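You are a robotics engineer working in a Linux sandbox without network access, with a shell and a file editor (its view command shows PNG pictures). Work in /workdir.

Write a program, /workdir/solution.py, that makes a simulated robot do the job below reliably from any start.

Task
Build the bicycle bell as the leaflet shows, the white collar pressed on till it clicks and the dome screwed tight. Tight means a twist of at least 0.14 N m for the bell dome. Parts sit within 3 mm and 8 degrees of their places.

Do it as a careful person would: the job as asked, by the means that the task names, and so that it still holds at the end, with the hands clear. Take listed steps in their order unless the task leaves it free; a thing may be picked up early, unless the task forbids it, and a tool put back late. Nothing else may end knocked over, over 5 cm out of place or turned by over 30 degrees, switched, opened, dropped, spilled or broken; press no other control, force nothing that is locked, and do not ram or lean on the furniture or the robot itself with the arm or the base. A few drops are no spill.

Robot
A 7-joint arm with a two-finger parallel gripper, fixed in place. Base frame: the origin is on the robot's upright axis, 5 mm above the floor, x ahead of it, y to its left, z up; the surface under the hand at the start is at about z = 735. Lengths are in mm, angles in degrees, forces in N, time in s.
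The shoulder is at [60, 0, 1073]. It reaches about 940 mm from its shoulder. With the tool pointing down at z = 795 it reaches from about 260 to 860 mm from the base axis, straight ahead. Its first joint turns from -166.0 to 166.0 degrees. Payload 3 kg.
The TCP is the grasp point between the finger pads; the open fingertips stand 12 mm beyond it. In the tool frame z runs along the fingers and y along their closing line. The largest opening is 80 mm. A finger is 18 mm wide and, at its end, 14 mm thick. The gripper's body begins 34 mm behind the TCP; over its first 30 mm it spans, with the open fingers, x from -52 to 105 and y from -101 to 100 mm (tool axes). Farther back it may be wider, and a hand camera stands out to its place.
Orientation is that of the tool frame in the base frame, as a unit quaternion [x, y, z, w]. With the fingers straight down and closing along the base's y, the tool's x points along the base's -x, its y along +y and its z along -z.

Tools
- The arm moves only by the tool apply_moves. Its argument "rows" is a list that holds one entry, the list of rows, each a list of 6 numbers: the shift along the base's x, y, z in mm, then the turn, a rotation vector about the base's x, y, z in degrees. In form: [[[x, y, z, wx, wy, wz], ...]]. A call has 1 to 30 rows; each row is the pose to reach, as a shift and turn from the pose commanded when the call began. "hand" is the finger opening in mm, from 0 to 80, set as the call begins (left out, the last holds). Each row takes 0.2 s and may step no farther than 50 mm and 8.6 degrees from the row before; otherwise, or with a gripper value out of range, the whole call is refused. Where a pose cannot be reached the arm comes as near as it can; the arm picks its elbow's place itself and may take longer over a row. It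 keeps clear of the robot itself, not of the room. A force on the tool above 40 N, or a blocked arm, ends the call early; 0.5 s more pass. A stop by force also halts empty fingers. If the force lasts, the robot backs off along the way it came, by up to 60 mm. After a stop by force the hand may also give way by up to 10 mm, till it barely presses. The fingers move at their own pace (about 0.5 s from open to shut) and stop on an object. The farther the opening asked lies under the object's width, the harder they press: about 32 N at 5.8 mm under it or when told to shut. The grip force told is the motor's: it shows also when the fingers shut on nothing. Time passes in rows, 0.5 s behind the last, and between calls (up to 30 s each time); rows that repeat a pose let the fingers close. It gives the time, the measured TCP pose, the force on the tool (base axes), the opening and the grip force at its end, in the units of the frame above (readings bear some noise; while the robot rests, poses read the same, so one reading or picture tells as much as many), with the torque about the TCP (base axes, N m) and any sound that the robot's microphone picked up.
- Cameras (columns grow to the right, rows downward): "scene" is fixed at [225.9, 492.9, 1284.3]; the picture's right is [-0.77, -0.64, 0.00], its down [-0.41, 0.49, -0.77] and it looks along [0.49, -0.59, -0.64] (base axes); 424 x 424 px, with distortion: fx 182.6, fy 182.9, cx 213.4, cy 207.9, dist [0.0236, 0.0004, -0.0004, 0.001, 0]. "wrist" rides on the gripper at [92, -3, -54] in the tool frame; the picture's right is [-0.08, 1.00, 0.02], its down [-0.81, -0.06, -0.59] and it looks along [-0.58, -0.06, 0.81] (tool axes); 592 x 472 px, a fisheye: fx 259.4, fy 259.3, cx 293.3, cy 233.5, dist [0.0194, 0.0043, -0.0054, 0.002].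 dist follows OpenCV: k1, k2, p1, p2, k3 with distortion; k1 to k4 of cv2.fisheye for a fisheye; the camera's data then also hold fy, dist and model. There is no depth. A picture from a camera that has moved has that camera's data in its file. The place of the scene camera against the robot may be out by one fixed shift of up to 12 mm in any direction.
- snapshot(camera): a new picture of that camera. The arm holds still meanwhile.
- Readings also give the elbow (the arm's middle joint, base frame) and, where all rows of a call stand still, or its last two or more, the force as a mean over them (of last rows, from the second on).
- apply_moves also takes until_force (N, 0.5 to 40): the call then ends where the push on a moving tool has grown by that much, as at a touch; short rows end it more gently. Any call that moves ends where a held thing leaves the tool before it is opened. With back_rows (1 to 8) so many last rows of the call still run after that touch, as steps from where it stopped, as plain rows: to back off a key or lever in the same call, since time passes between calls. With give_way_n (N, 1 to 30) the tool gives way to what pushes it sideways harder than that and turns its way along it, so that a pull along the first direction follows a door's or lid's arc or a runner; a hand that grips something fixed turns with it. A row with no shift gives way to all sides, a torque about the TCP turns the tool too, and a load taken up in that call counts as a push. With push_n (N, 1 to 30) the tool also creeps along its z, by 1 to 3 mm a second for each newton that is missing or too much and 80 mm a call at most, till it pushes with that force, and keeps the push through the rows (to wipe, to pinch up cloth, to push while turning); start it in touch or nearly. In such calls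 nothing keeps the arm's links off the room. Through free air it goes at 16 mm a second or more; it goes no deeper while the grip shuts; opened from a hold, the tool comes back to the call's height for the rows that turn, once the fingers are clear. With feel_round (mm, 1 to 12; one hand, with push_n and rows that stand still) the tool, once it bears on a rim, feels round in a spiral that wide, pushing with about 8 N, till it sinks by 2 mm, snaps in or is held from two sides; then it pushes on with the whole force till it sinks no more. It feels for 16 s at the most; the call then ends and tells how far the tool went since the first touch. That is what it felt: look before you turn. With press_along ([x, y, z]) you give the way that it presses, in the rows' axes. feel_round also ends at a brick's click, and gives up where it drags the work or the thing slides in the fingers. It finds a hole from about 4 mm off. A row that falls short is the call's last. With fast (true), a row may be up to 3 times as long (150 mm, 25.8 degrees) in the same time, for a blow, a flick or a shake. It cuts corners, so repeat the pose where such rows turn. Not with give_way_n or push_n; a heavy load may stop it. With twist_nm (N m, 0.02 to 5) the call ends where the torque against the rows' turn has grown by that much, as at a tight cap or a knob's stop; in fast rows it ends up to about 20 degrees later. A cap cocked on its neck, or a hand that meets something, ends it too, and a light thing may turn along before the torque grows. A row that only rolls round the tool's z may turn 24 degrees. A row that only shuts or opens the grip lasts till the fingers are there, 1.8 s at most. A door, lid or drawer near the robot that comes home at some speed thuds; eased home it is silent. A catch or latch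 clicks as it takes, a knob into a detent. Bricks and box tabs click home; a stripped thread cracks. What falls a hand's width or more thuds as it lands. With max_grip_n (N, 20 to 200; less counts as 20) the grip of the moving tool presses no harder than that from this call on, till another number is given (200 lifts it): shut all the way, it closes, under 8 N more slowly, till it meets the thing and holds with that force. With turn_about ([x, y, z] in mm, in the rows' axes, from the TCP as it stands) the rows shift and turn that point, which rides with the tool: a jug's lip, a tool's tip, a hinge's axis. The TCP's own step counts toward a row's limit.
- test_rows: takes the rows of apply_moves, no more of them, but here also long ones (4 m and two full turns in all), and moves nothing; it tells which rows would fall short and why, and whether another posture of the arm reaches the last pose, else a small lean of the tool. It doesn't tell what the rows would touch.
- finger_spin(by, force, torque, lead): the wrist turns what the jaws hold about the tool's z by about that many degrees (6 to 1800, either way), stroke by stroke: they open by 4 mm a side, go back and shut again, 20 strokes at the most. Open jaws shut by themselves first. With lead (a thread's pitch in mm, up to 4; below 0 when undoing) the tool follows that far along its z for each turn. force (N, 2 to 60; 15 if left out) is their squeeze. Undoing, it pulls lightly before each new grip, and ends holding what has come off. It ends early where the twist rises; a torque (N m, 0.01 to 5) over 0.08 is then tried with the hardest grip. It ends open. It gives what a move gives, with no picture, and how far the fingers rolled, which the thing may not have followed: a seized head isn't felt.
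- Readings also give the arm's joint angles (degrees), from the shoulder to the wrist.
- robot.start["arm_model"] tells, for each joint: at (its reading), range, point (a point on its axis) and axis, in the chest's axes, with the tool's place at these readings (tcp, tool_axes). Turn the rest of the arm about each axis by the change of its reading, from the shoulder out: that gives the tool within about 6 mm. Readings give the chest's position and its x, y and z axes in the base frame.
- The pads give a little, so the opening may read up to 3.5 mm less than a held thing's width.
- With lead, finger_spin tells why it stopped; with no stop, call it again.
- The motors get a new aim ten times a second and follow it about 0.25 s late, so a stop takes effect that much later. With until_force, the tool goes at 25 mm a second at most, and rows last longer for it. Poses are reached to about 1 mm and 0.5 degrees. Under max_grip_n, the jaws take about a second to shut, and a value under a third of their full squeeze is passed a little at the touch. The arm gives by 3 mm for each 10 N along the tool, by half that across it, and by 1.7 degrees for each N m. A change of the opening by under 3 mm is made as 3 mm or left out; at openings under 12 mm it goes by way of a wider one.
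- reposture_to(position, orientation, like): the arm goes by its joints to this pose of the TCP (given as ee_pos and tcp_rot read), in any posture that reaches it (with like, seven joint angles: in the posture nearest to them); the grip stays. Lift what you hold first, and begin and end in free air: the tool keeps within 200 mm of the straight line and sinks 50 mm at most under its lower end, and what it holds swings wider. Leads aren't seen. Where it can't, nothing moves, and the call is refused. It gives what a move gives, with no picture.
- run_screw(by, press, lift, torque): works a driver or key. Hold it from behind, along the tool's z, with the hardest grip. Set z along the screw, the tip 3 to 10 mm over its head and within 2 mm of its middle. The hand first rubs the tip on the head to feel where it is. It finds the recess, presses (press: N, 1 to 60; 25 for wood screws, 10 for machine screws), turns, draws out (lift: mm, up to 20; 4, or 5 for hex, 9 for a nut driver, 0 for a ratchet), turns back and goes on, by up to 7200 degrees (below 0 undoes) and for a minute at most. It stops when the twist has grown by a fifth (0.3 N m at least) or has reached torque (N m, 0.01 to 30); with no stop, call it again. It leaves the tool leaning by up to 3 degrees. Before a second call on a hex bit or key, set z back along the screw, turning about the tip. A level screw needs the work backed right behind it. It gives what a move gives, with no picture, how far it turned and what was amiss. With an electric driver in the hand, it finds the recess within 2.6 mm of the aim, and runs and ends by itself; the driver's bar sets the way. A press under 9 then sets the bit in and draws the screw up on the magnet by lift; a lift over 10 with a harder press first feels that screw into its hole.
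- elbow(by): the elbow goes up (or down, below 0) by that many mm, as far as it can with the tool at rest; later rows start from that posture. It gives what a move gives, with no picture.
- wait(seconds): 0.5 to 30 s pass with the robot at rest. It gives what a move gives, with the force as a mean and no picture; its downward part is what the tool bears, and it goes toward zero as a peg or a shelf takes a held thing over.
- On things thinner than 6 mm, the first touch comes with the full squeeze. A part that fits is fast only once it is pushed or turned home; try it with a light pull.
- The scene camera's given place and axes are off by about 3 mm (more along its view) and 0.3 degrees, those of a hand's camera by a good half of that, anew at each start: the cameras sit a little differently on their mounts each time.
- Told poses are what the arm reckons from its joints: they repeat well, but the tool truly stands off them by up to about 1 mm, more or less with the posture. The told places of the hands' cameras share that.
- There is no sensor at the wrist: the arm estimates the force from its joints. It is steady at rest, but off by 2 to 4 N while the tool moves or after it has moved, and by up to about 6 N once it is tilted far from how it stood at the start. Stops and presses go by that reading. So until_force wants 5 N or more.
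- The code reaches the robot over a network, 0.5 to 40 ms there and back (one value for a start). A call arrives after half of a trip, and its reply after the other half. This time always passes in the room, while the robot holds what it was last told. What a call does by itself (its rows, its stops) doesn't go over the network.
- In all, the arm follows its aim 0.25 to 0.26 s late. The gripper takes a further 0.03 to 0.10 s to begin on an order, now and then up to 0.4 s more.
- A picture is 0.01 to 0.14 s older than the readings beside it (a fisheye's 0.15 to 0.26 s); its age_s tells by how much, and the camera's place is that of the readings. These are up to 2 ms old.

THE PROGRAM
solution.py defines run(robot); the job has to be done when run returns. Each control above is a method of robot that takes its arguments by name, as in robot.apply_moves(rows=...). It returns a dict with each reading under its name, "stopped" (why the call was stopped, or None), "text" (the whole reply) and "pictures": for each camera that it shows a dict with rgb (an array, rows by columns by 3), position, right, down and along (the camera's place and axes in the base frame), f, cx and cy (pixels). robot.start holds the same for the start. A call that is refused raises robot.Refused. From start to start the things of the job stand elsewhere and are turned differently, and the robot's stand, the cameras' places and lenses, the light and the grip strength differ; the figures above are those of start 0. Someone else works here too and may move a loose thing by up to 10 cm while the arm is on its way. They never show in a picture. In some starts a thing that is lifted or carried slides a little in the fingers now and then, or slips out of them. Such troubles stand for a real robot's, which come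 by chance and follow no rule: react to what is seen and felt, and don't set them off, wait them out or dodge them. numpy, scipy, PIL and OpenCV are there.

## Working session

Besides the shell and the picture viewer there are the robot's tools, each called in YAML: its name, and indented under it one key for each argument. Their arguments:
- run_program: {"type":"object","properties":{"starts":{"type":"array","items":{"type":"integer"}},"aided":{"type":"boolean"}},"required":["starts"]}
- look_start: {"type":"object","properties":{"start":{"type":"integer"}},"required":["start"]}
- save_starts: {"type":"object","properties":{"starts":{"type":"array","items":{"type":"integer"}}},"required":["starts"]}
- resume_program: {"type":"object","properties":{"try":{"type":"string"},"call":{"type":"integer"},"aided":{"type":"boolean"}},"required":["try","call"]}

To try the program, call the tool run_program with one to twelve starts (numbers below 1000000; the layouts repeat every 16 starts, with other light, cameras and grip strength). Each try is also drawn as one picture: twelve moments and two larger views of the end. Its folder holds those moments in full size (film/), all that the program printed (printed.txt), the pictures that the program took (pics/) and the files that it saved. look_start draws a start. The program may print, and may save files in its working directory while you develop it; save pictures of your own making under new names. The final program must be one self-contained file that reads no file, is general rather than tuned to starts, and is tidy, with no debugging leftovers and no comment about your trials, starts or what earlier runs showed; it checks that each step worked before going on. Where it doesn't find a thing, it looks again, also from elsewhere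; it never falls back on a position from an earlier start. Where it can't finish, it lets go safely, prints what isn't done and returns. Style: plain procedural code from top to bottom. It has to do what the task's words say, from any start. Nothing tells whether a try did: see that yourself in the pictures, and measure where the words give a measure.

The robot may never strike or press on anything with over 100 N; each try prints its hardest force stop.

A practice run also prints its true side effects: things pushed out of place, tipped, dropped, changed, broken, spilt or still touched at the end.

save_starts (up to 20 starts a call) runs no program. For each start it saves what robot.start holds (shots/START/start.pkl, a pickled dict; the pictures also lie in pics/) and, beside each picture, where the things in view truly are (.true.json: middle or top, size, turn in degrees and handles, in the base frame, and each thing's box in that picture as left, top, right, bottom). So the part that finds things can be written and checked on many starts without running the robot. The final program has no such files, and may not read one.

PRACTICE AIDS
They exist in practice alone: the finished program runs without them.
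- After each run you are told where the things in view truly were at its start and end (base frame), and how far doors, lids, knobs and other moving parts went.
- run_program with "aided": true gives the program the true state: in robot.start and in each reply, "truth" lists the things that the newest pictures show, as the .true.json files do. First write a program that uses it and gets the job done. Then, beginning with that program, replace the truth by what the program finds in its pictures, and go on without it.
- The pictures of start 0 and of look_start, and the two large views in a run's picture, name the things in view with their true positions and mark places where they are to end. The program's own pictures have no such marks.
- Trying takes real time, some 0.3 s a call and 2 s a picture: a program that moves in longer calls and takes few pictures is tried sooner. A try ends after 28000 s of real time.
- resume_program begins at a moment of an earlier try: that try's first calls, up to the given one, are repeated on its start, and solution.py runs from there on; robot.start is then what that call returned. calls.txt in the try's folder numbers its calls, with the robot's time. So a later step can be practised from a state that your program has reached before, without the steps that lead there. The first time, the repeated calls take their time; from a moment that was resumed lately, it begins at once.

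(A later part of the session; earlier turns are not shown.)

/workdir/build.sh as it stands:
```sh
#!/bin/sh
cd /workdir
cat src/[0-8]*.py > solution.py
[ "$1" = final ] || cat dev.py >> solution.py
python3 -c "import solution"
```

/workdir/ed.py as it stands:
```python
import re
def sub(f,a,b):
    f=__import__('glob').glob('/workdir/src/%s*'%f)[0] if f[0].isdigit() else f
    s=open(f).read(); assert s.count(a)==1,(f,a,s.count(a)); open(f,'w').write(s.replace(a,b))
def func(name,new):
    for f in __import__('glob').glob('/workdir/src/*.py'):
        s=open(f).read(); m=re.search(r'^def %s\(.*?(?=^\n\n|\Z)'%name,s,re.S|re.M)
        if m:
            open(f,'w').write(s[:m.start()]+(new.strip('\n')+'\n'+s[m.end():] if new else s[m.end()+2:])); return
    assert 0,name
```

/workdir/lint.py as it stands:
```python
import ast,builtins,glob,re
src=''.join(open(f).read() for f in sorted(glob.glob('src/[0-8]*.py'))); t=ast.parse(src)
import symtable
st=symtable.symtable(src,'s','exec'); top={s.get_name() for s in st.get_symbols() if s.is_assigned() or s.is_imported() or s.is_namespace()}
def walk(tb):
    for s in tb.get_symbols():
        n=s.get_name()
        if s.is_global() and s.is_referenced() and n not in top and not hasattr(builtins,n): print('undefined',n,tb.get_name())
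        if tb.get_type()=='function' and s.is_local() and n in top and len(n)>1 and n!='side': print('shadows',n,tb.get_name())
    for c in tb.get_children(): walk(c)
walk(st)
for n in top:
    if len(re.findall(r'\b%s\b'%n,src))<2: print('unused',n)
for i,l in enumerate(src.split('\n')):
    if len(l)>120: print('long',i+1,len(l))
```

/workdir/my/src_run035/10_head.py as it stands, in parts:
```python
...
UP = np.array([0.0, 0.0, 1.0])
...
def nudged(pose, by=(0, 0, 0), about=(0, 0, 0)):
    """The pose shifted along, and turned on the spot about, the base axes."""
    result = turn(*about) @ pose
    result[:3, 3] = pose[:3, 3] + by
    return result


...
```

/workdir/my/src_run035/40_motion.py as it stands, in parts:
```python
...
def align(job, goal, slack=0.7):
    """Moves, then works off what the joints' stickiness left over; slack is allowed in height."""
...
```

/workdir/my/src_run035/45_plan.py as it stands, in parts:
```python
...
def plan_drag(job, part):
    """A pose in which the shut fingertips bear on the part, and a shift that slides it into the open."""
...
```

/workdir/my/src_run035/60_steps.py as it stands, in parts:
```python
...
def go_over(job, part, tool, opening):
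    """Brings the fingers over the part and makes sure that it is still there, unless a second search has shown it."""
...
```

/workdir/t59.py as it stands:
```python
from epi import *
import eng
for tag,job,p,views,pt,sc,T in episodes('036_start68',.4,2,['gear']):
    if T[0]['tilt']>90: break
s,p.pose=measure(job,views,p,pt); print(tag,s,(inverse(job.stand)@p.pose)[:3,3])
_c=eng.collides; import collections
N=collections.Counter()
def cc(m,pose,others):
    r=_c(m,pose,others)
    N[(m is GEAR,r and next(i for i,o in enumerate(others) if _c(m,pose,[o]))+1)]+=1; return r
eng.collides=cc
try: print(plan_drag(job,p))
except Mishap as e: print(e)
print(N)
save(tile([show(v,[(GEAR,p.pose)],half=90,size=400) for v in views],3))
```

```bash
cd /workdir && cat src/30* src/50* src/55*
```

```text
# ---------------------------------------------------------------- pictures

def edge_map(tone, faint):
    """For each pixel, the edge's doubled direction as a vector that is 1 long where the edge is plain."""
    gx, gy = (cv2.Sobel(tone, cv2.CV_32F, dx, 1 - dx) / 8 for dx in (1, 0))
    xx, xy, yy = (gx * gx).sum(2), (gx * gy).sum(2), (gy * gy).sum(2)
    return np.dstack([xx - yy, 2 * xy]) / (xx + yy + faint ** 2)[..., None]


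def make_view(picture):
    """A wrist picture with its told camera pose, and a sharp and a soft map of its edges."""
    told = np.eye(4)
    told[:3] = np.transpose([picture[key] for key in ("right", "down", "along", "position")])
    rgb = np.asarray(picture["rgb"], np.float32)
    tone = cv2.GaussianBlur(16 * np.sqrt(rgb + 8), (0, 0), 0.7)
    return {"told": told, "pose": told, "rgb": rgb, "tone": tone,
            "sharp": edge_map(tone, 5), "soft": edge_map(cv2.GaussianBlur(tone, (0, 0), 1.8), 3.5),
            "focal": np.array([picture["f"], picture["fy"]]), "centre": np.array([picture["cx"], picture["cy"]]),
            "dist": np.r_[np.asarray(picture["dist"])[::-1], 1.0]}


def project(view, points):
    local = (points - view["pose"][:3, 3]) @ view["pose"][:3, :3]
    radius = np.hypot(local[..., 0], local[..., 1]) + 1e-9
    angle = np.arctan2(radius, local[..., 2])
    scale = angle * np.polyval(view["dist"], angle * angle) / radius
    return local[..., :2] * scale[..., None] * view["focal"] + view["centre"]


def framed(view, pixels):
    within = ((pixels > 3) & (pixels < np.array(view["rgb"].shape[1::-1]) - 4)).all(-1)
    return within & (np.linalg.norm(pixels - view["centre"], axis=-1) < 285)


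def sample(image, pixels, how=cv2.INTER_LINEAR):
    return cv2.remap(image, pixels.astype(np.float32), None, how)


def hidden(points, eye, model, pose):
    """Which of the points the model hides from the eye."""
    points, eye = apply(inverse(pose), points), apply(inverse(pose), eye)
    result = np.zeros(len(points), bool)
    for planes in model["planes"]:
        height = points @ planes[:, :3].T + planes[:, 3] + 0.1
        slope = (eye - points) @ planes[:, :3].T + 1e-12
        cut = -height / slope
        result |= np.where(slope < 0, cut, 0).max(1, initial=0) < np.where(slope > 0, cut, 1).min(1, initial=1)
    return result


def seen_edges(view, model, pose, screens=()):
    """The model's edge samples that show in the view, past the (model, pose) screens."""
    eye = view["pose"][:3, 3]
    edges = model["edges"]
    facing = np.einsum("nkc,nc->nk", edges[:, 2:], apply(inverse(pose), eye) - edges[:, 0]) > 0
    sharp = (edges[:, 2] * edges[:, 3]).sum(1) < 0.65
    edges = edges[(facing[:, 0] != facing[:, 1]) | (facing.all(1) & sharp)]
    for screen in [(model, pose), *screens]:
        edges = edges[~hidden(apply(pose, edges[:, 0]), eye, *screen)]
    return edges[framed(view, project(view, apply(pose, edges[:, 0])))]


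def trace(view, edges, pose):
    """Where edge samples lie in the picture, and their normals there."""
    pixels = project(view, apply(pose, edges[:, 0]))
    along = project(view, apply(pose, edges[:, 0] + 0.1 * edges[:, 1])) - pixels
    along /= np.linalg.norm(along, axis=1, keepdims=True) + 1e-9
    return pixels, along[:, ::-1] * [1, -1]


def tint(view, pixels):
    red, green, blue = np.moveaxis(np.log((sample(view["rgb"], pixels) + 8) / (view["blue"] + 8)), -1, 0)
    return np.stack([(red + green + blue) / 3, red - green, (red + green) / 2 - blue], -1)


def likeness(view, points, model):
    """How much the picture has the model's colour at the points, from 0 to 1."""
    pixels = project(view, points)
    colour, (low, high) = tint(view, pixels), np.transpose(model["colour"])
    margin = np.minimum(colour - low, high - colour) / (0.3, 0.12, 0.15)
    return np.clip(1 + margin, 0, 1).prod(-1) * framed(view, pixels)


def edge_fit(grain, normals):
    """1 where a plain edge has the given normal, -1 where it runs across, 0 where there is none."""
    nx, ny = np.moveaxis(normals, -1, 0)
    return (grain[..., 0] * (nx * nx - ny * ny) + grain[..., 1] * 2 * nx * ny) / (nx * nx + ny * ny + 1e-9)


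def grain_for(view, model):
    return view["soft" if model is GEAR else "sharp"]


def agreement(view, model, pose, shifts, screens, detail):
    """For each shift of the pose, how well the model's edges and its colour agree with the view."""
    edges = seen_edges(view, model, pose, screens)
    flesh = apply(pose, model["flesh"])
    for screen in screens:
        flesh = flesh[~hidden(flesh, view["pose"][:3, 3], *screen)]
    if len(edges) < 12 or not len(flesh):
        return np.zeros((2, len(shifts)))
    edges, flesh = edges[::1 + len(edges) // detail], flesh[::1 + 3 * len(flesh) // detail]
    normals, scores = trace(view, edges, pose)[1], []
    for some in np.array_split(shifts[:, None], 1 + len(shifts) // 2000):
        grain = sample(grain_for(view, model), project(view, apply(pose, edges[:, 0]) + some))
        scores.append([edge_fit(grain, normals).mean(1),
                       likeness(view, flesh + some, model).mean(1) if model["colour"] else np.ones(len(some))])
    return np.hstack(scores)


def match(views, model, pose, shifts=np.zeros((1, 3)), screens=(), detail=150):
    """For each shift of the pose, how well it fits the views: 1 at best, 0 by chance. Glare may spoil some colour."""
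    outline, colour = np.mean([agreement(view, model, pose, shifts, screens, detail) for view in views], axis=0)
    return outline * np.clip(1.6 * colour, 0.3, 1)


def own_match(views, model, pose, screens):
    """How well those edges show that can't be mistaken for the screens', with edges of all directions counted alike."""
    total, weight = 0.0, 0.1
    for view in views:
        pixels, normals = trace(view, seen_edges(view, model, pose, screens), pose)
        for screen in screens:
            known, across = trace(view, seen_edges(view, *screen, screens), screen[1])
            gaps = np.abs(((pixels[:, None] - known) * across).sum(2))
            own = ~((gaps < 3) & (cdist(pixels, known) < 7) & (np.abs(normals @ across.T) > 0.8)).any(1)
            pixels, normals = pixels[own], normals[own]
        if len(pixels):
            weights = 1 / (5 + (np.abs(normals @ normals.T) > 0.9).sum(1))
            total += weights @ edge_fit(sample(grain_for(view, model), pixels[None])[0], normals)
            weight += weights.sum()
    return total / weight


def grid(reach, spacing, heights=(0,)):
    steps = np.arange(-round(reach / spacing), round(reach / spacing) + 1) * spacing
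    return box(steps, steps, heights)


def search(views, model, poses, shifts, screens=(), detail=150):
    """The best of the poses at the best of the shifts, as (score, pose)."""
    scores = np.array([match(views, model, pose, shifts, screens, detail) for pose in poses])
    which, where = np.unravel_index(scores.argmax(), scores.shape)
    return scores.max(), nudged(poses[which], shifts[where])


def best_of(fits):
    return max(fits, key=lambda pair: pair[0])


def snap_edges(view, model, pose, reach, screens=()):
    """Pairs the model's edge samples with the picture's edges within reach pixels."""
    edges = seen_edges(view, model, pose, screens)
    if not len(edges):
        return edges[:, 0], np.zeros((0, 2)), np.zeros((0, 2))
    pixels, normals = trace(view, edges, pose)
    steps = np.arange(-reach - 1, reach + 1.01, 0.25)
    profile = sample(view["tone"], pixels[:, None] + steps[:, None] * normals[:, None], cv2.INTER_CUBIC)
    slope = np.linalg.norm(profile[:, 6:] - profile[:, :-6], axis=2)
    before, here, after, steps = slope[:, :-2], slope[:, 1:-1], slope[:, 2:], steps[4:-4]
    merit = (here >= before) * (here > after) * here / (here + 12) * np.exp(-(steps / reach) ** 2)
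    offsets = steps + 0.125 * (before - after) / np.minimum(before - 2 * here + after, -1e-6)
    best = np.arange(len(edges)), merit.argmax(1)
    found = pixels + np.clip(offsets[best], -reach, reach)[:, None] * normals
    return edges[:, 0], found, normals * merit[best][:, None]


def misfit(view, pose, pairs):
    points, found, normals = pairs
    return ((project(view, apply(pose, points)) - found) * normals).sum(1)


def refine(views, model, pose, freedom, screens=(), reaches=(3, 2, 1.5)):
    """Fits the pose to the pictures; freedom is how far it may be off in x, y, z and about them."""
    freedom, change = np.array(freedom, float), np.zeros(6)

    def posed(change):
        return nudged(pose, *np.split(change * freedom, 2))

    for reach in reaches:
        pairs = [snap_edges(view, model, posed(change), reach, screens) for view in views]
        change = least_squares(
            lambda c: np.concatenate([0.5 * c] + [misfit(v, posed(c), p) for v, p in zip(views, pairs)]),
            change, loss="soft_l1", f_scale=0.3, max_nfev=12).x
    return match(views, model, posed(change), screens=screens)[0], posed(change)


def rate_poses(view, model, turns, places):
    """A quick and tolerant score for each of many poses, from the outline and the colour."""
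    edges = model["edges"][::1 + len(model["edges"]) // 150]
    eyes = np.einsum("nc,ncd->nd", view["pose"][:3, 3] - places, turns)
    facing = np.einsum("mkc,nmc->knm", edges[:, 2:], eyes[:, None] - edges[:, 0]) > 0
    outline = facing[0] != facing[1]
    points, further, flesh = (some @ turns.transpose(0, 2, 1) + places[:, None]
                              for some in (edges[:, 0], edges[:, 0] + edges[:, 1], model["flesh"]))
    pixels = project(view, points)
    fits = edge_fit(sample(view["soft"], pixels), (project(view, further) - pixels)[..., ::-1] * [1, -1])
    return (0.3 + (fits * outline).sum(1) / (outline.sum(1) + 1)) * likeness(view, flesh, model).mean(1)


def search_freely(views, model, point, screens):
    """The best pose near the point, however it is turned, as (score, pose); found by climbing from random poses."""
    random = np.random.default_rng(0)
    centre, size = model["flesh"].mean(0), np.ptp(model["corners"][:, 0])
    turns, middles = Rotation.random(5000, random_state=0).as_matrix(), random.normal(point, 2 + size / 8, (5000, 3))
    family = 1
    for keep, width in zip(np.geomspace(200, 16, 30).astype(int), np.geomspace(1.2, 0.08, 30)):
        scores = sum(rate_poses(view, model, turns, middles - turns @ centre) for view in views).reshape(-1, family)
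        best = np.argsort(-scores.max(1))[:keep]
        best, family = best * family + scores.argmax(1)[best], 20
        changes = width * random.normal(0, [0.6, 0.2, 0.2, 3, 3, 3], (keep, family, 6))
        changes = (changes * np.linspace(0, 1.2, family)[:, None]).reshape(-1, 6)
        turns = turns[best.repeat(family)] @ Rotation.from_rotvec(changes[:, :3]).as_matrix()
        middles = middles[best.repeat(family)] + changes[:, 3:]
    fits = []
    for rotation, spot in zip(turns[::family], middles[::family]):
        pose = shift(*spot - rotation @ centre)
        pose[:3, :3] = rotation
        fits.append(refine(views, model, pose, (2, 2, 2, 10, 10, 10), screens))
    return best_of(fits)


def blueness(rgb):
    return np.clip(((rgb[..., 2] - rgb[..., 0]) / (rgb[..., 2] + rgb[..., 0] + 20) - 0.03) / 0.08, 0, 1)


def find_board(view, height):
    """The blue board's pose in a wide view, as (score, pose)."""
    cell = 6.0
    steps = np.arange(-110, 111) * cell
    ground = box(steps, steps, [0]).reshape(len(steps), -1, 3) + [*view["pose"][:2, 3], height]
    blue = blueness(sample(view["rgb"], project(view, ground)))
    best = (-1, None)
    for yaw in range(0, 180, 3):
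        x, y = np.abs(apply(turn(z=-yaw), grid(300, cell))[:, :2].T.reshape(2, 101, 101))
        inner, outer = (x < 230) & (y < 120), (x < 260) & (y < 150)
        scores = cv2.filter2D(blue, -1, inner / inner.sum() - (outer & ~inner) / (outer & ~inner).sum(),
                              borderType=cv2.BORDER_CONSTANT)
        if scores.max() > best[0]:
            centre = ground.reshape(-1, 3)[scores.argmax()]
            facing = bearing(centre) - 90
            best = scores.max(), shift(*centre) @ turn(z=facing + wrap(yaw - facing, 180))
    score, pose = refine([view], BOARD, best[1], (30, 30, 30, 0, 0, 5), reaches=(10, 7, 4, 2))
    return min(score, best[0]), pose


# ---------------------------------------------------------------- finding the work

def over_board(job, x=0, y=-40, height=210, heading=90):
    return job.board @ hand_pose((x, y, height), heading)


def look_from(job, tool, opening=80):
    travel(job, tool, hand=opening)
    return look(job)


def look_at_stand(job, heading=90):
    return look_from(job, job.stand @ turn(z=heading) @ hand_pose((20, 0, POST_TOP + 40), 0), 60)


def find_stand(job, view):
    """Finds the stand in a wide view: near its last pose, or else anywhere on the board."""
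    for yaws, shifts in (((-3, 0, 3), grid(15, 1.2, (-8, 0, 8))), (range(-42, 43, 6), grid(120, 2))):
        rough = search([view], STAND, [job.stand @ turn(z=yaw) for yaw in yaws], shifts)[1]
        score, pose = refine([view], STAND, rough, (3, 3, 6, 0, 0, 3))
        if score > 0.3:
            return pose
    raise GiveUp("the stand with the bell's base wasn't found")


def find_clutter(job, view):
    """Large things beside the board, as columns of points: whatever hasn't the table's colour."""
    xs, ys = np.arange(-540, 541, 10), np.arange(-300, 121, 10)
    spots = box(xs, ys, [-BOARD_THICKNESS]).reshape(len(xs), -1, 3)
    pixels = project(view, apply(job.board, spots))
    colour = tint(view, pixels)
    beyond = (np.abs(spots[..., :2]) - (230, 120)).max(-1) * framed(view, pixels)
    table = np.median(colour[(beyond > 20) & (beyond < 70)], axis=0)
    odd = (np.linalg.norm((colour - table) * (0.4, 1, 1), axis=-1) > 0.55) & (beyond > 20)
    odd = cv2.morphologyEx(odd.astype(np.uint8), cv2.MORPH_OPEN, np.ones((7, 7))) > 0
    columns = spots[::2, ::2][odd[::2, ::2]][:, None] + np.outer(range(0, 101, 20), UP)
    return {"edges": columns.reshape(-1, 1, 3), "planes": []}


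def survey(job):
    """Finds the board, looking round if need be, the stand on it and, roughly, the parts."""
    for around in (None, 0, 40, -40, 80, -80, 120, -120):
        if around is not None:
            move(job, hand_pose([*polar(500, around / 2), TABLE + 340], around / 2), hand=80)
            move(job, hand_pose([*polar(500, around), TABLE + 340], around))
        score, job.board = find_board(look(job), TABLE + BOARD_THICKNESS)
        if score > 0.3:
            view = look_from(job, over_board(job))
            score, job.board = find_board(view, job.board[2, 3])
        if score > 0.4:
            break
    else:
        raise GiveUp("the board with the parts wasn't found")
    job.stand = job.board @ shift(y=10)
    job.stand = find_stand(job, view)
    views = calibrate(job)
    view["pose"] = view["told"] @ job.mount
    job.board[2, 3] = job.stand[2, 3]
    job.board = search([view], KIT, [job.board @ turn(z=yaw / 2) for yaw in range(-6, 7)], grid(10, 1))[1]
    job.board = refine([view, *views], KIT, job.board, (2, 2, 0, 0, 0, 1), [(STAND, job.stand)])[1]
    bare = apply(job.board, box(range(-120, 120, 8), range(-110, -50, 8), [0]))
    job.blue = view["blue"] = np.median(sample(view["rgb"], project(view, bare[None]))[0], axis=0)
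    job.first_view = job.overview = view
    job.clutter = find_clutter(job, look_from(job, over_board(job, y=-170, height=300)))
    for part in job.parts:
        if part.holder is None:
            part.pose = next(iter(sightings(job, view, part)), None)
        else:
            part.pose = job.board @ shift(*part.holder)


def calibrate(job):
    """Views the stand and the fingers from several sides; solves for the stand's pose and the camera's true seat."""
    views, sights = [], []
    for heading in (90, 10, 160, 230):
        view = look_at_stand(job, heading)
        views.append(view)
        rough = search([view], STAND, [job.stand], grid(10, 0.7, (-6, -3, 0, 3, 6)))[1]
        pose = refine([view], STAND, rough, (2, 2, 3, 0, 0, 2))[1]
        job.stand[2, 3] = pose[2, 3]
        sights.append((view, STAND, None, pose))
        for side in (0, 180):
            pad = job.tool @ turn(z=side) @ shift(y=job.reading["grip_width"] / 2)
            rough = search([view], PAD, [pad], grid(8, 0.5))[1]
            sights.append((view, PAD, pad, refine([view], PAD, rough, (2, 2, 2, 0, 0, 0))[1]))

    def settle(change):
        job.mount = shift(*change[:3]) @ turn(*change[3:6])
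        for view in views:
            view["pose"] = view["told"] @ job.mount
        job.stand = nudged(pose, change[6:9], change[9] * UP)
        return [job.stand if fixed is None else fixed for _, _, fixed, _ in sights]

    def residuals(change):
        return np.concatenate([0.3 * change[:3], 3 * change[3:6]] + [
            misfit(sight[0], placed, pair) for sight, placed, pair in zip(sights, settle(change), pairs)])

    change, places = np.zeros(10), [sight[3] for sight in sights]
    for reach in (2, 2, 1.5):
        pairs = [snap_edges(view, model, placed, reach) for (view, model, *_), placed in zip(sights, places)]
        change = least_squares(residuals, change, loss="soft_l1", f_scale=0.3).x
        places = settle(change)
    if match(views, STAND, job.stand)[0] < 0.3:
        raise GiveUp("the views of the stand don't agree")
    return views


def track_stand(job, view, screens):
    """Follows the stand, which is loose; False if it isn't near where it was."""
    screens = [*screens, *[(part.model, part.pose) for part in job.parts if part.done]]
    starts = [search([view], STAND, [job.stand @ turn(z=yaw)], grid(5, 0.4), screens, detail=1000)[1]
              for yaw in (-3, -1.5, 0, 1.5, 3)]
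    score, pose = best_of(refine([view], STAND, start, (1, 1, 0, 0, 0, 2), screens, reaches=(2, 1.5))
                          for start in [job.stand, *starts])
    if score > 0.3:
        move_stand(job, pose)
    return score > 0.3


def move_stand(job, pose):
    for part in job.parts:
        if part.done:
            part.pose = pose @ inverse(job.stand) @ part.pose
    job.stand = pose


def find_stand_anew(job):
    travel(job, over_board(job))
    pose = find_stand(job, look(job))
    move_stand(job, nudged(pose, (job.stand[2, 3] - pose[2, 3]) * UP))


def view_of_stand(job, heading=90, screens=()):
    """A close view of the stand, which is looked for anew if it has been moved."""
    for aside in (0, 20, -20):
        view = look_at_stand(job, heading + aside)
        if track_stand(job, view, [(model, job.stand @ seat) for model, seat in screens]):
            return view
        find_stand_anew(job)
    raise GiveUp("the stand can't be made out")


def lying(part, rest, yaw, spot):
    """The part's pose with its middle over the spot, resting at the spot's height."""
    pose = turn(z=yaw) @ rest
    corners = apply(pose, part.model["corners"])
    return nudged(pose, spot - [*(corners.min(0) + corners.max(0))[:2] / 2, corners[:, 2].min()])


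def middle(part, pose):
    return apply(pose, part.model["flesh"]).mean(0)


def turned_over(part, pose):
    return pose @ shift(z=part.model["corners"][:, 2].max()) @ turn(x=180)


def supports(job, eye, point):
    """Where the line of sight through the point passes over faces that a part can lie on, the highest first."""
    faces = [(job.stand @ shift(z=FLOOR), (24, 24), 5), (job.stand @ shift(z=PLATE_TOP), (59, 42), 6),
             (job.board @ shift(*BLOCK), (20, 17), 30), (job.board, (230, 120), 25),
             (job.board @ shift(z=-BOARD_THICKNESS), (900, 900), 0)]
    for face, half, doubt in faces:
        spot = eye + (point - eye) * (eye[2] - face[2, 3] - 5) / (eye[2] - point[2]) - 5 * UP
        beyond = (np.abs(apply(inverse(face), spot)[:2]) - half).max()
        if beyond < doubt:
            yield spot
        if beyond < -doubt:
            return


def can_lean(job, part, pose):
    """Whether something bears the part in this pose, and props it if it is aslant; a bare peg must not pass for it."""
    centre, points = middle(part, pose), apply(pose, part.model["edges"][:, 0])
    lowest = points[:, 2].min()
    return (any(lowest > spot[2] - 2.5 for spot in supports(job, centre + 200 * UP, centre))
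            and not is_clear(part.model, pose, np.outer((-2, -4, -7), UP), obstacles(job, part))
            and (abs(tilt_of(pose) - 90) < 25 or cdist(raised_points(job, part, lowest + 2), points).min() < 5)
            and (part.period or cdist(apply(job.board, PEGS)[:, :2], [centre[:2]]).min() > 5)
            and has_room(job, part, nudged(pose, 2 * UP)))


def has_room(job, part, pose):
    flesh = apply(pose, part.model["flesh"])
    return all(inside(model, apply(inverse(where), flesh)).mean() < 0.15 for model, where in obstacles(job, part))


def identify(job, views, part, point, reach):
    """The best resting pose within reach of the line of sight through the point, as (score, pose)."""
    eye, screens = views[0]["pose"][:3, 3], [(STAND, job.stand)]
    shifts = grid(reach, 1.6 * np.linalg.norm(point - eye) / views[0]["focal"][0])
    cases = [(spot, rest, shifts, -0.05 * (abs(rest[2, 2]) < 0.999))
             for spot in supports(job, eye, point) for rest in part.rests]
    if part.holder is not None and (len(views) > 1 or not part.taken):
        cases += [(peg, part.rests[0], grid(3, 0.75), 0.1) for peg in apply(job.board, PEGS)
                  if np.linalg.norm(peg - point) < reach + 12]
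    fits = [(0.0, shift(*point))]
    for spot, rest, shifts, bonus in cases:
        period = part.period if abs(rest[2, 2]) > 0.999 else 360
        poses = [lying(part, rest, yaw, spot) for yaw in range(0, period or 1, 8 if part.period else 20)]
        rough = search(views, part.model, poses, shifts, detail=40)[1]
        score, pose = refine(views, part.model, rough, (2, 2, 0, 0, 0, 8 * bool(period)), screens)
        if has_room(job, part, pose):
            fits.append((score + bonus * (score > 0.35), pose))
    return best_of(fits)


def measure(job, views, part, point):
    """The part's pose near the point in close views, resting or leaning on something, as (score, pose)."""
    screens = fixtures(job) + [(other.model, other.pose) for other in job.parts if other.done]
    plain, pose = identify(job, views, part, point, 5 + np.ptp(part.model["corners"][:, 0]) / 6)
    score = min(plain, own_match(views, part.model, pose, screens) + 0.02)
    if len(views) != 2:
        for merit, free in (refine(views, part.model, pose, (3, 3, 3, 15, 15, 8), screens, (5, 4, 3, 2)),
                            search_freely(views, part.model, point, screens)):
            merit = min(merit, own_match(views, part.model, free, screens) + 0.02) - 0.06
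            if merit > score and can_lean(job, part, free):
                score, pose = merit, free
    if part.model is RING or part.model is COLLAR:
        rival = SimpleNamespace(**{**vars(part), "model": COLLAR if part.model is RING else RING})
        if identify(job, views, rival, middle(part, pose), 4)[0] > max(score, plain) + 0.02:
            score = 0
        # Their two faces look alike; the collar's top is kept track of from its last pose.
        top = part.pose[:3, 2] if part.model is COLLAR and part.pose is not None else UP
        if pose[:3, 2] @ top < 0:
            pose = turned_over(part, pose)
    return score, pose


def novelty(view, earlier, ground):
    """How much the ground has changed between two views from the same place, from 0 to 1."""
    if np.linalg.norm(difference(view["pose"], earlier["pose"])) > 10:
        return np.zeros(ground.shape[:2])
    now, then = (cv2.blur(tint(one, project(one, ground)), (3, 3)) for one in (view, earlier))
    now -= np.median(now - then, axis=(0, 1))
    near = np.ones((3, 3))
    return np.clip(np.maximum(now - cv2.dilate(then, near), cv2.erode(then, near) - now).max(-1) / 0.1 - 0.7, 0, 1)


def newness(job, part, pose):
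    """From 0 where the place looks as it did at the outset to 1 where it has changed; 0.5 if it can't be told."""
    centre, size = middle(part, pose), np.ptp(part.model["corners"][:, 1])
    view = job.overview
    if hidden([centre], view["pose"][:3, 3], STAND, job.stand)[0] or not framed(view, project(view, centre)):
        return 0.5
    patch = (centre + grid(1.5 * size, size / 10)).reshape(31, 31, 3)
    return min(3 * novelty(view, job.first_view, patch)[11:20, 11:20].mean(), 1)


def sightings(job, view, part):
    """The poses at which the part may show in a wide view, the likeliest first."""
    cell, eye = 1.5, view["pose"][:3, 3]
    xs, ys = np.arange(-420, 420, cell), np.arange(-300, 150, cell)
    ground = apply(job.board, box(xs, ys, [12]).reshape(len(xs), -1, 3))
    share = likeness(view, ground, part.model)
    size = np.ptp(part.model["corners"], axis=0)
    blur = min(size[:2]) / 4 / cell
    fresh = cv2.GaussianBlur(share * novelty(view, job.first_view, ground), (0, 0), blur)
    for line in (np.ones((1, 61)), np.ones((61, 1))):
        share -= cv2.morphologyEx(share, cv2.MORPH_OPEN, line)
    blobs = cv2.GaussianBlur(share, (0, 0), blur) - cv2.GaussianBlur(share, (0, 0), 3 * blur) + 2 * fresh
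    for x, y, _ in job.clutter["edges"][::6, 0]:
        blobs[np.ix_(np.abs(xs - x) < 45, np.abs(ys - y) < 30)] = 0
    peaks = (blobs == cv2.dilate(blobs, np.ones((13, 13)))) & (blobs > max(0.05, 0.2 * blobs.max()))
    fits = []
    for point in ground[peaks][np.argsort(-blobs[peaks])]:
        known = any(hidden([point + 0.2 * (point - eye)], eye, *other)[0] for other in loose_parts(job, part))
        if not known and len(fits) < (14 if size.max() < 15 else 5):
            score, pose = identify(job, [view], part, point, 2 + size.max() / 2.5)
            fits.append((score + 0.4 * newness(job, part, pose), pose))
    fits.sort(key=lambda pair: distance(pair[1], job.board) / 1500 - pair[0])
    return [pose for score, pose in fits if score > 0.28]


def guesses(job, part):
    """Points where the part may be: where it was last seen, then what looks from ever other places turn up."""
    if part.pose is not None:
        yield middle(part, part.pose)
    job.overview = look_from(job, job.first_view["tool"])
    yield from (middle(part, pose) for pose in sightings(job, job.overview, part)[:3])
    if part.holder is not None:
        yield middle(part, job.board @ shift(*part.holder))
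    for count, stance in enumerate(WIDE_LOOKS):
        if reachable(over_board(job, *stance)):
            view = look_from(job, over_board(job, *stance))
            yield from (middle(part, pose) for pose in sightings(job, view, part)[:3])
        if count == 0:
            yield from apply(job.stand, box((-12, 12), (-12, 12), [FLOOR + 7]))


def inspect(job, part, point):
    """Looks at the point from two sides, and from a third unless the part plainly still is on its holder."""
    views = [look_from(job, tool, 60) for tool in itertools.islice(viewpoints(job, point, STEEP_LOOKS), 2)]
    if len(views) == 2 and not part.taken:
        score, pose = measure(job, views, part, point)
        if score > 0.44 and tilt_of(pose) < 1 and 7 < pose[2, 3] - job.board[2, 3] < 12:
            return score, pose
    views += [look_from(job, tool, 60) for tool in itertools.islice(viewpoints(job, point, SLANT_LOOKS), 1)]
    return measure(job, views, part, point) if views else (0, shift(*point))


def locate(job, part):
    """Looks till the part shows plainly and returns its pose; failing that, the likeliest of the faint finds.

    A find is passed over once several picks at it have come to nothing.
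    """
    plain = 0.5 if part.model is DOME else 0.43 if part.model is RING or part.model is COLLAR else 0.28
    for _ in range(2):
        tried, faint = [], []
        for point in guesses(job, part):
            if any(np.linalg.norm(point - other) < 5 for other in tried):
                continue
            tried.append(point)
            score, pose = inspect(job, part, point)
            part.pose = None
            misses = sum(distance(pose, miss) < 5 for miss in part.misses)
            if score > plain and misses < 4:
                return pose
            if score > 0.72 * plain and misses < 2:
                faint.append((score + 0.1 * newness(job, part, pose), pose))
        if faint:
            return best_of(faint)[1]
    raise GiveUp(f"the {part.name} wasn't found where the hand can get at it")
```

```bash
cd /workdir && cat /tmp/bash_jobs.1000/4037a1d3ac72/stdout | tail -15; ps aux --sort=-%cpu | head -5; cat eng.py; cat data.py | head -20
```

```text
if __name__=='__main__':
  for i in (0,1,2,3,5,6):
from t20 import *
import re
def episodes(pattern, lo=0, hi=2, names=None):
    for d in sorted(glob.glob('runs/'+pattern)):
        try: o=L(d[5:]); lines=open(d+'/log.txt').read().split('\n')
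        except Exception: continue
        last=0
        for s in lines:
            m=re.search(r'inspect (.*?) (-?\d\.\d\d) \[(.*?)\] #(\d+)',s)
            if not m: continue
            name,sc,end=m[1],float(m[2]),int(m[4]); xyz=eval(m[3])[:3]
            idx=[i for i in range(max(last,end-3),end) if o['log'][i]['tag']=='inspect '+name]; last=end
eng.py
USER       PID %CPU %MEM    VSZ   RSS TTY      STAT START   TIME COMMAND
root         1  0.4  0.3  66532 14060 ?        S<Ll 00:05   3:02 /process_api --firecracker-init --addr 0.0.0.0:2024 --max-ws-buffer-size 32768 --block-local-connections --log-vsock-port 5002 --control-vsock-port 5001 --listen-vsock-port 2024 --tcp-readiness-only --auth-required
root      2295  0.4  0.0      0     0 ?        I    01:44   2:24 [kdamond.0]
import glob, pickle, json, time
for _f in sorted(glob.glob('/workdir/src/[0-8]*.py')): exec(compile(open(_f).read(), _f, 'exec'))
np.set_printoptions(suppress=True, precision=2, linewidth=170)
from cam import tile, save
def show(view, items, centre=None, half=40, size=300, screens=(), text='', gamma=.75):
    centre = items[0][1][:3,3] if centre is None else np.array(centre,float)
    u, v = np.round(project(view, centre)); s = size / 2 / half
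    M = np.array([[1 / s, 0, u - half - .5 + .5 / s], [0, 1 / s, v - half - .5 + .5 / s]])
    im = cv2.warpAffine((255*(view['rgb']/255)**gamma).astype(np.uint8), M, (size, size), flags=cv2.INTER_CUBIC | cv2.WARP_INVERSE_MAP)
    for (m, p), col in zip(items, itertools.cycle([(0,255,0),(255,0,255),(255,255,0),(0,255,255)])):
        for q in (project(view, apply(p, seen_edges(view, m, p, screens)[:, 0])) - [u - half - .5, v - half - .5]) * s - .5:
            cv2.circle(im, tuple(np.round(q).astype(int)), 0 if s<2 else 1, col, -1)
    cv2.putText(im, text, (3, 14), 0, .45, (255, 255, 0), 1)
    return im
def P4(p): return np.r_[p[:3,3], bearing(p[:,0])].round(2)
from eng import *
def VW(l,mount):
    v=make_view(l['pictures']['wrist']); v['pose']=v['told']@mount
    v['tool']=np.eye(4); v['tool'][:3,:3]=Rotation.from_quat(l['tcp_rot']).as_matrix(); v['tool'][:3,3]=l['ee_pos']; v['width']=l['grip_width']
    v['pads']=[v['tool']@turn(z=s)@shift(y=v['width']/2) for s in (0,180)]; v['truth']=l.get('truth'); v['tag']=l['tag']
    return v
def load(f,tags=None):
    o=pickle.load(open(f,'rb')); V={}
    for l in o['log']:
        if tags is None or l['tag'] in tags: V.setdefault(l['tag'],[]).append(VW(l,o['mount']))
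    ov=VW([l for l in o['log'] if l['tag']=='survey'][-1],o['mount'])
    o['blue']=np.median(sample(ov['rgb'],project(ov,apply(o['stand']@shift(y=-10),box(range(-120,120,8),range(-110,-50,8),[0])))[None])[0],0)
    for vs in V.values():
        for v in vs: v['blue']=o['blue']
    o['V']=V; o['board']=o['stand']@shift(y=-10); o['T']={t['name']:t for l in o['log'] for t in (l['truth'] or [])}; o['n']=int(f.split('start')[1].split('/')[0]); return o
FILES=sorted(glob.glob('runs/01[67]_start*/log.pkl'),key=lambda f:int(f.split('start')[1].split('/')[0]))
def top(v,board,h=0,xs=(-260,260),ys=(-150,150),res=1.):
    X,Y=np.meshgrid(np.arange(*xs,res),np.arange(ys[1],ys[0],-res))
    return np.clip(sample(v['rgb'],project(v,apply(board,np.dstack([X,Y,0*X+h]))),cv2.INTER_CUBIC),0,255).astype(np.uint8)
```

```bash
cd /workdir && export OMP_NUM_THREADS=1 && cat >> e20.py <<'EOF'
sub('60','''    tool, by = plan_drag(job, part)
    go_over(job, part, tool, 0)
    align(job, nudged(tool, 4 * UP), slack=1.2)
''','''    tool, by, way_in = plan_drag(job, part)
    go_over(job, part, nudged(tool, way_in), 0)
    for stop in (way_in + 4 * UP, 4 * UP):
        align(job, nudged(tool, stop), slack=1.2)
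''')
EOF
python3 e20.py && ./build.sh && python3 lint.py; awk 'length>120{print FILENAME": "FNR}' src/*; time python3 t59.py
```

```text
unused run
036_start68#39 0.7586283879554646 [-19.85  22.46  25.7 ]
(array([[ -0.87,  -0.47,  -0.11, 731.73],
       [ -0.47,   0.88,  -0.06, 171.37],
       [  0.12,   0.  ,  -0.99, 779.81],
       [  0.  ,   0.  ,   0.  ,   1.  ]]), array([ 47.01, -51.86,   0.  ]), array([ 47.01, -51.86,   0.  ]))
Counter({(False, 1): 6039, (False, False): 91, (True, False): 79, (False, 4): 64, (True, 1): 4})
real	0m11.727s
user	0m11.031s
sys	0m0.454s
```

```bash
cd /workdir && kill -- -$(cat /tmp/bash_jobs.1000/4037a1d3ac72/pid); ./build.sh && echo "DROP_P = 0.6" >> solution.py && tail -3 solution.py; cp -r src my/src_e20
```

```text
        j = JOB[0]; OUT.update(mount=j.mount, stand=j.stand, board=j.board, blue=j.blue, clutter=j.clutter)
        open('log.txt', 'w').write('\n'.join(LINES) + '\n'); pickle.dump(OUT, open('log.pkl', 'wb'))
DROP_P = 0.6
```

run_program:
  starts: [67,68,78,79,80,81]
  aided: true

```text
start 67: the program ran to its end; ended at 3173 s after 1702 calls; force stops 0; side effects: none; picture: runs/037_start67/film.png
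truly, at the start (base frame, mm): thumb lever middle [564.0, 549.0, 767.0], turned -128.0 degrees; striker arm middle [665.0, 567.0, 770.0], turned 156.0 degrees; bell dome middle [654.0, 207.0, 764.0], turned 152.0 degrees
truly, at the end (base frame, mm): thumb lever middle [632.0, 412.0, 821.0], turned -84.0 degrees; gear wheel middle [659.0, 398.0, 818.0], turned 172.0 degrees; striker arm middle [645.0, 396.0, 823.0], turned 96.0 degrees; striker ring middle [647.0, 379.0, 827.0], turned 151.0 degrees; striker ring middle [643.0, 412.0, 827.0], turned 76.0 degrees; retaining collar middle [782.0, 269.0, 747.0], turned 89.0 degrees; bell dome middle [654.0, 207.0, 764.0], turned 152.0 degrees; bell stand middle [645.0, 396.0, 797.0], turned -83.0 degrees; bell kit board middle [635.0, 395.0, 765.0], turned -83.0 degrees; bell leaflet middle [873.0, 423.0, 874.0], turned -82.0 degrees
lever: it left the fingers
gear: it left the fingers
striker arm: it left the fingers
striker arm: it had to be slid into the open
striker arm: it had to be slid into the open
striker arm: it had to be slid into the open
right ring: it left the fingers
collar: it left the fingers
collar: it lies where the hand can't get at it
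collar: it lies where the hand can't get at it
collar: it lies where the hand can't get at it
collar: it lies where the hand can't get at it
Stopped: the collar wasn't found where the hand can get at it. Not done: fit collar, press collar, straighten right ring, straighten lever, fit dome, tighten dome

start 68: the program ran to its end; ended at 1812 s after 1122 calls; force stops 0; side effects: none; picture: runs/037_start68/film.png
truly, at the start (base frame, mm): thumb lever middle [640.0, 322.0, 756.0], turned 19.0 degrees; gear wheel middle [746.0, 255.0, 754.0], turned -102.0 degrees; striker arm middle [749.0, 318.0, 759.0], turned 129.0 degrees; striker ring middle [632.0, 48.0, 754.0], turned 115.0 degrees; striker ring middle [630.0, -8.0, 754.0], turned -91.0 degrees; bell dome middle [739.0, -24.0, 753.0], turned 51.0 degrees; bell stand middle [702.0, 152.0, 786.0], turned -93.0 degrees; bell kit board middle [692.0, 153.0, 754.0], turned -93.0 degrees; folded blue t-shirt middle [600.0, -311.0, 782.0], turned -92.0 degrees; folded blue t-shirt middle [601.0, -311.0, 761.0], turned -91.0 degrees
truly, at the end (base frame, mm): thumb lever middle [692.0, 171.0, 810.0], turned -95.0 degrees; bell dome middle [702.0, 152.0, 820.0], turned 102.0 degrees; bell stand middle [702.0, 152.0, 786.0], turned -93.0 degrees; bell kit board middle [692.0, 153.0, 754.0], turned -93.0 degrees; bell leaflet middle [933.0, 190.0, 863.0], turned -93.0 degrees
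lever: it left the fingers
lever: the lever doesn't sit in its place
lever: it had to be slid into the open
lever: it has to be put down and taken another way
lever: it has to be put down and taken another way
striker arm: it left the fingers
right ring: it left the fingers
dome: it left the fingers
dome: tight at 0.50 N m
The bell is built.

start 78: the program ran to its end; ended at 2751 s after 1434 calls; force stops 0; side effects: ringer ring0 on the floor; picture: runs/037_start78/film.png
truly, at the start (base frame, mm): thumb lever middle [584.0, 485.0, 760.0], turned 79.0 degrees; striker arm middle [694.0, 513.0, 763.0], turned -6.0 degrees; bell dome middle [751.0, 195.0, 757.0], turned -81.0 degrees; folded blue t-shirt middle [653.0, -132.0, 786.0], turned -83.0 degrees; folded blue t-shirt middle [654.0, -131.0, 765.0], turned -82.0 degrees; folded blue t-shirt middle [659.0, -138.0, 744.0], turned -84.0 degrees
truly, at the end (base frame, mm): thumb lever middle [662.0, 358.0, 814.0], turned -82.0 degrees; gear wheel middle [689.0, 343.0, 811.0], turned -99.0 degrees; striker arm middle [675.0, 342.0, 816.0], turned 96.0 degrees; striker ring middle [673.0, 358.0, 820.0], turned -83.0 degrees; retaining collar middle [727.0, 247.0, 759.0], turned 7.0 degrees; bell dome middle [751.0, 195.0, 757.0], turned -81.0 degrees; bell stand middle [675.0, 342.0, 789.0], turned -83.0 degrees; bell kit board middle [665.0, 340.0, 758.0], turned -83.0 degrees; bell leaflet middle [898.0, 370.0, 867.0], turned -83.0 degrees
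striker arm: it left the fingers
right ring: it left the fingers
right ring: it isn't where it was a moment ago
right ring: the fingers shut to 0.0 mm
Stopped: the right ring wasn't found where the hand can get at it. Not done: fit right ring, fit collar, press collar, straighten right ring, straighten lever, fit dome, tighten dome

start 79: the program ran to its end; ended at 4532 s after 2399 calls; force stops 0; side effects: none; picture: runs/037_start79/film.png
truly, at the start (base frame, mm): thumb lever middle [619.0, 403.0, 763.0], turned -34.0 degrees; gear wheel middle [722.0, 376.0, 761.0], turned -98.0 degrees; striker arm middle [716.0, 439.0, 766.0], turned -94.0 degrees; bell dome middle [750.0, 103.0, 760.0], turned 146.0 degrees; bell stand middle [693.0, 268.0, 792.0], turned -84.0 degrees; bell kit board middle [683.0, 267.0, 761.0], turned -84.0 degrees
truly, at the end (base frame, mm): thumb lever middle [680.0, 285.0, 817.0], turned -85.0 degrees; gear wheel middle [708.0, 269.0, 814.0], turned -87.0 degrees; striker arm middle [693.0, 268.0, 819.0], turned -84.0 degrees; striker ring middle [695.0, 253.0, 823.0], turned -18.0 degrees; striker ring middle [692.0, 284.0, 823.0], turned -95.0 degrees; retaining collar middle [813.0, 250.0, 743.0], turned 85.0 degrees; bell dome middle [751.0, 103.0, 760.0], turned 146.0 degrees; bell stand middle [693.0, 268.0, 792.0], turned -84.0 degrees; bell kit board middle [683.0, 267.0, 761.0], turned -84.0 degrees; bell leaflet middle [916.0, 297.0, 870.0], turned -84.0 degrees
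lever: the lever doesn't sit in its place
lever: the fingers shut to 0.0 mm
lever: it had to be slid into the open
lever: it has to be put down and taken another way
lever: it has to be put down and taken another way
gear: it left the fingers
gear: it has to be put down and taken another way
gear: it has to be put down and taken another way
gear: it isn't where it was a moment ago
striker arm: it left the fingers
left ring: it left the fingers
right ring: it left the fingers
collar: it left the fingers
collar: it lies where the hand can't get at it
collar: it lies where the hand can't get at it
collar: it lies where the hand can't get at it
collar: it lies where the hand can't get at it
Stopped: the collar wasn't found where the hand can get at it. Not done: fit collar, press collar, straighten right ring, straighten lever, fit dome, tighten dome

start 80: the program ran to its end; ended at 2361 s after 1453 calls; force stops 0; side effects: none; picture: runs/037_start80/film.png
truly, at the start (base frame, mm): thumb lever middle [710.0, 251.0, 758.0], turned -147.0 degrees; striker arm middle [812.0, 236.0, 761.0], turned -24.0 degrees; bell dome middle [766.0, -138.0, 755.0], turned -72.0 degrees; folded blue t-shirt middle [561.0, -361.0, 784.0], turned -102.0 degrees; folded blue t-shirt middle [563.0, -360.0, 763.0], turned -101.0 degrees; folded blue t-shirt middle [565.0, -368.0, 742.0], turned -103.0 degrees
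truly, at the end (base frame, mm): thumb lever middle [731.0, 99.0, 812.0], turned -103.0 degrees; bell dome middle [738.0, 79.0, 822.0], turned -57.0 degrees; bell stand middle [738.0, 79.0, 787.0], turned -102.0 degrees; bell kit board middle [728.0, 82.0, 756.0], turned -102.0 degrees; bell leaflet middle [957.0, 33.0, 865.0], turned -102.0 degrees
lever: it left the fingers
gear: it left the fingers
gear: it has to be put down and taken another way
gear: it has to be put down and taken another way
gear: it isn't where it was a moment ago
striker arm: it left the fingers
right ring: it left the fingers
collar: it left the fingers
collar: it didn't click
collar: it has to be put down and taken another way
dome: tight at 0.23 N m
The bell is built.

start 81: the program ran to its end; ended at 2159 s after 1432 calls; force stops 0; side effects: none; picture: runs/037_start81/film.png
truly, at the start (base frame, mm): thumb lever middle [575.0, 387.0, 766.0], turned 171.0 degrees; gear wheel middle [692.0, 403.0, 764.0], turned -40.0 degrees; striker arm middle [650.0, 450.0, 769.0], turned 146.0 degrees; bell dome middle [840.0, 155.0, 763.0], turned 160.0 degrees
truly, at the end (base frame, mm): thumb lever middle [711.0, 304.0, 820.0], turned -49.0 degrees; bell dome middle [732.0, 298.0, 830.0], turned -89.0 degrees; bell stand middle [732.0, 298.0, 796.0], turned -49.0 degrees; bell kit board middle [724.0, 291.0, 764.0], turned -49.0 degrees; bell leaflet middle [896.0, 457.0, 873.0], turned -48.0 degrees
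lever: it left the fingers
gear: it left the fingers
gear: it left the fingers
gear: it has to be put down and taken another way
gear: it has to be put down and taken another way
gear: it isn't where it was a moment ago
right ring: it left the fingers
collar: it left the fingers
collar: it didn't click
collar: the arm fell short
collar: the arm fell short
collar: the arm fell short
collar: it has to be put down and taken another way
collar: the arm fell short
collar: the arm fell short
collar: the arm fell short
dome: it left the fingers
dome: it left the fingers
dome: tight at 0.22 N m
The bell is built.
```

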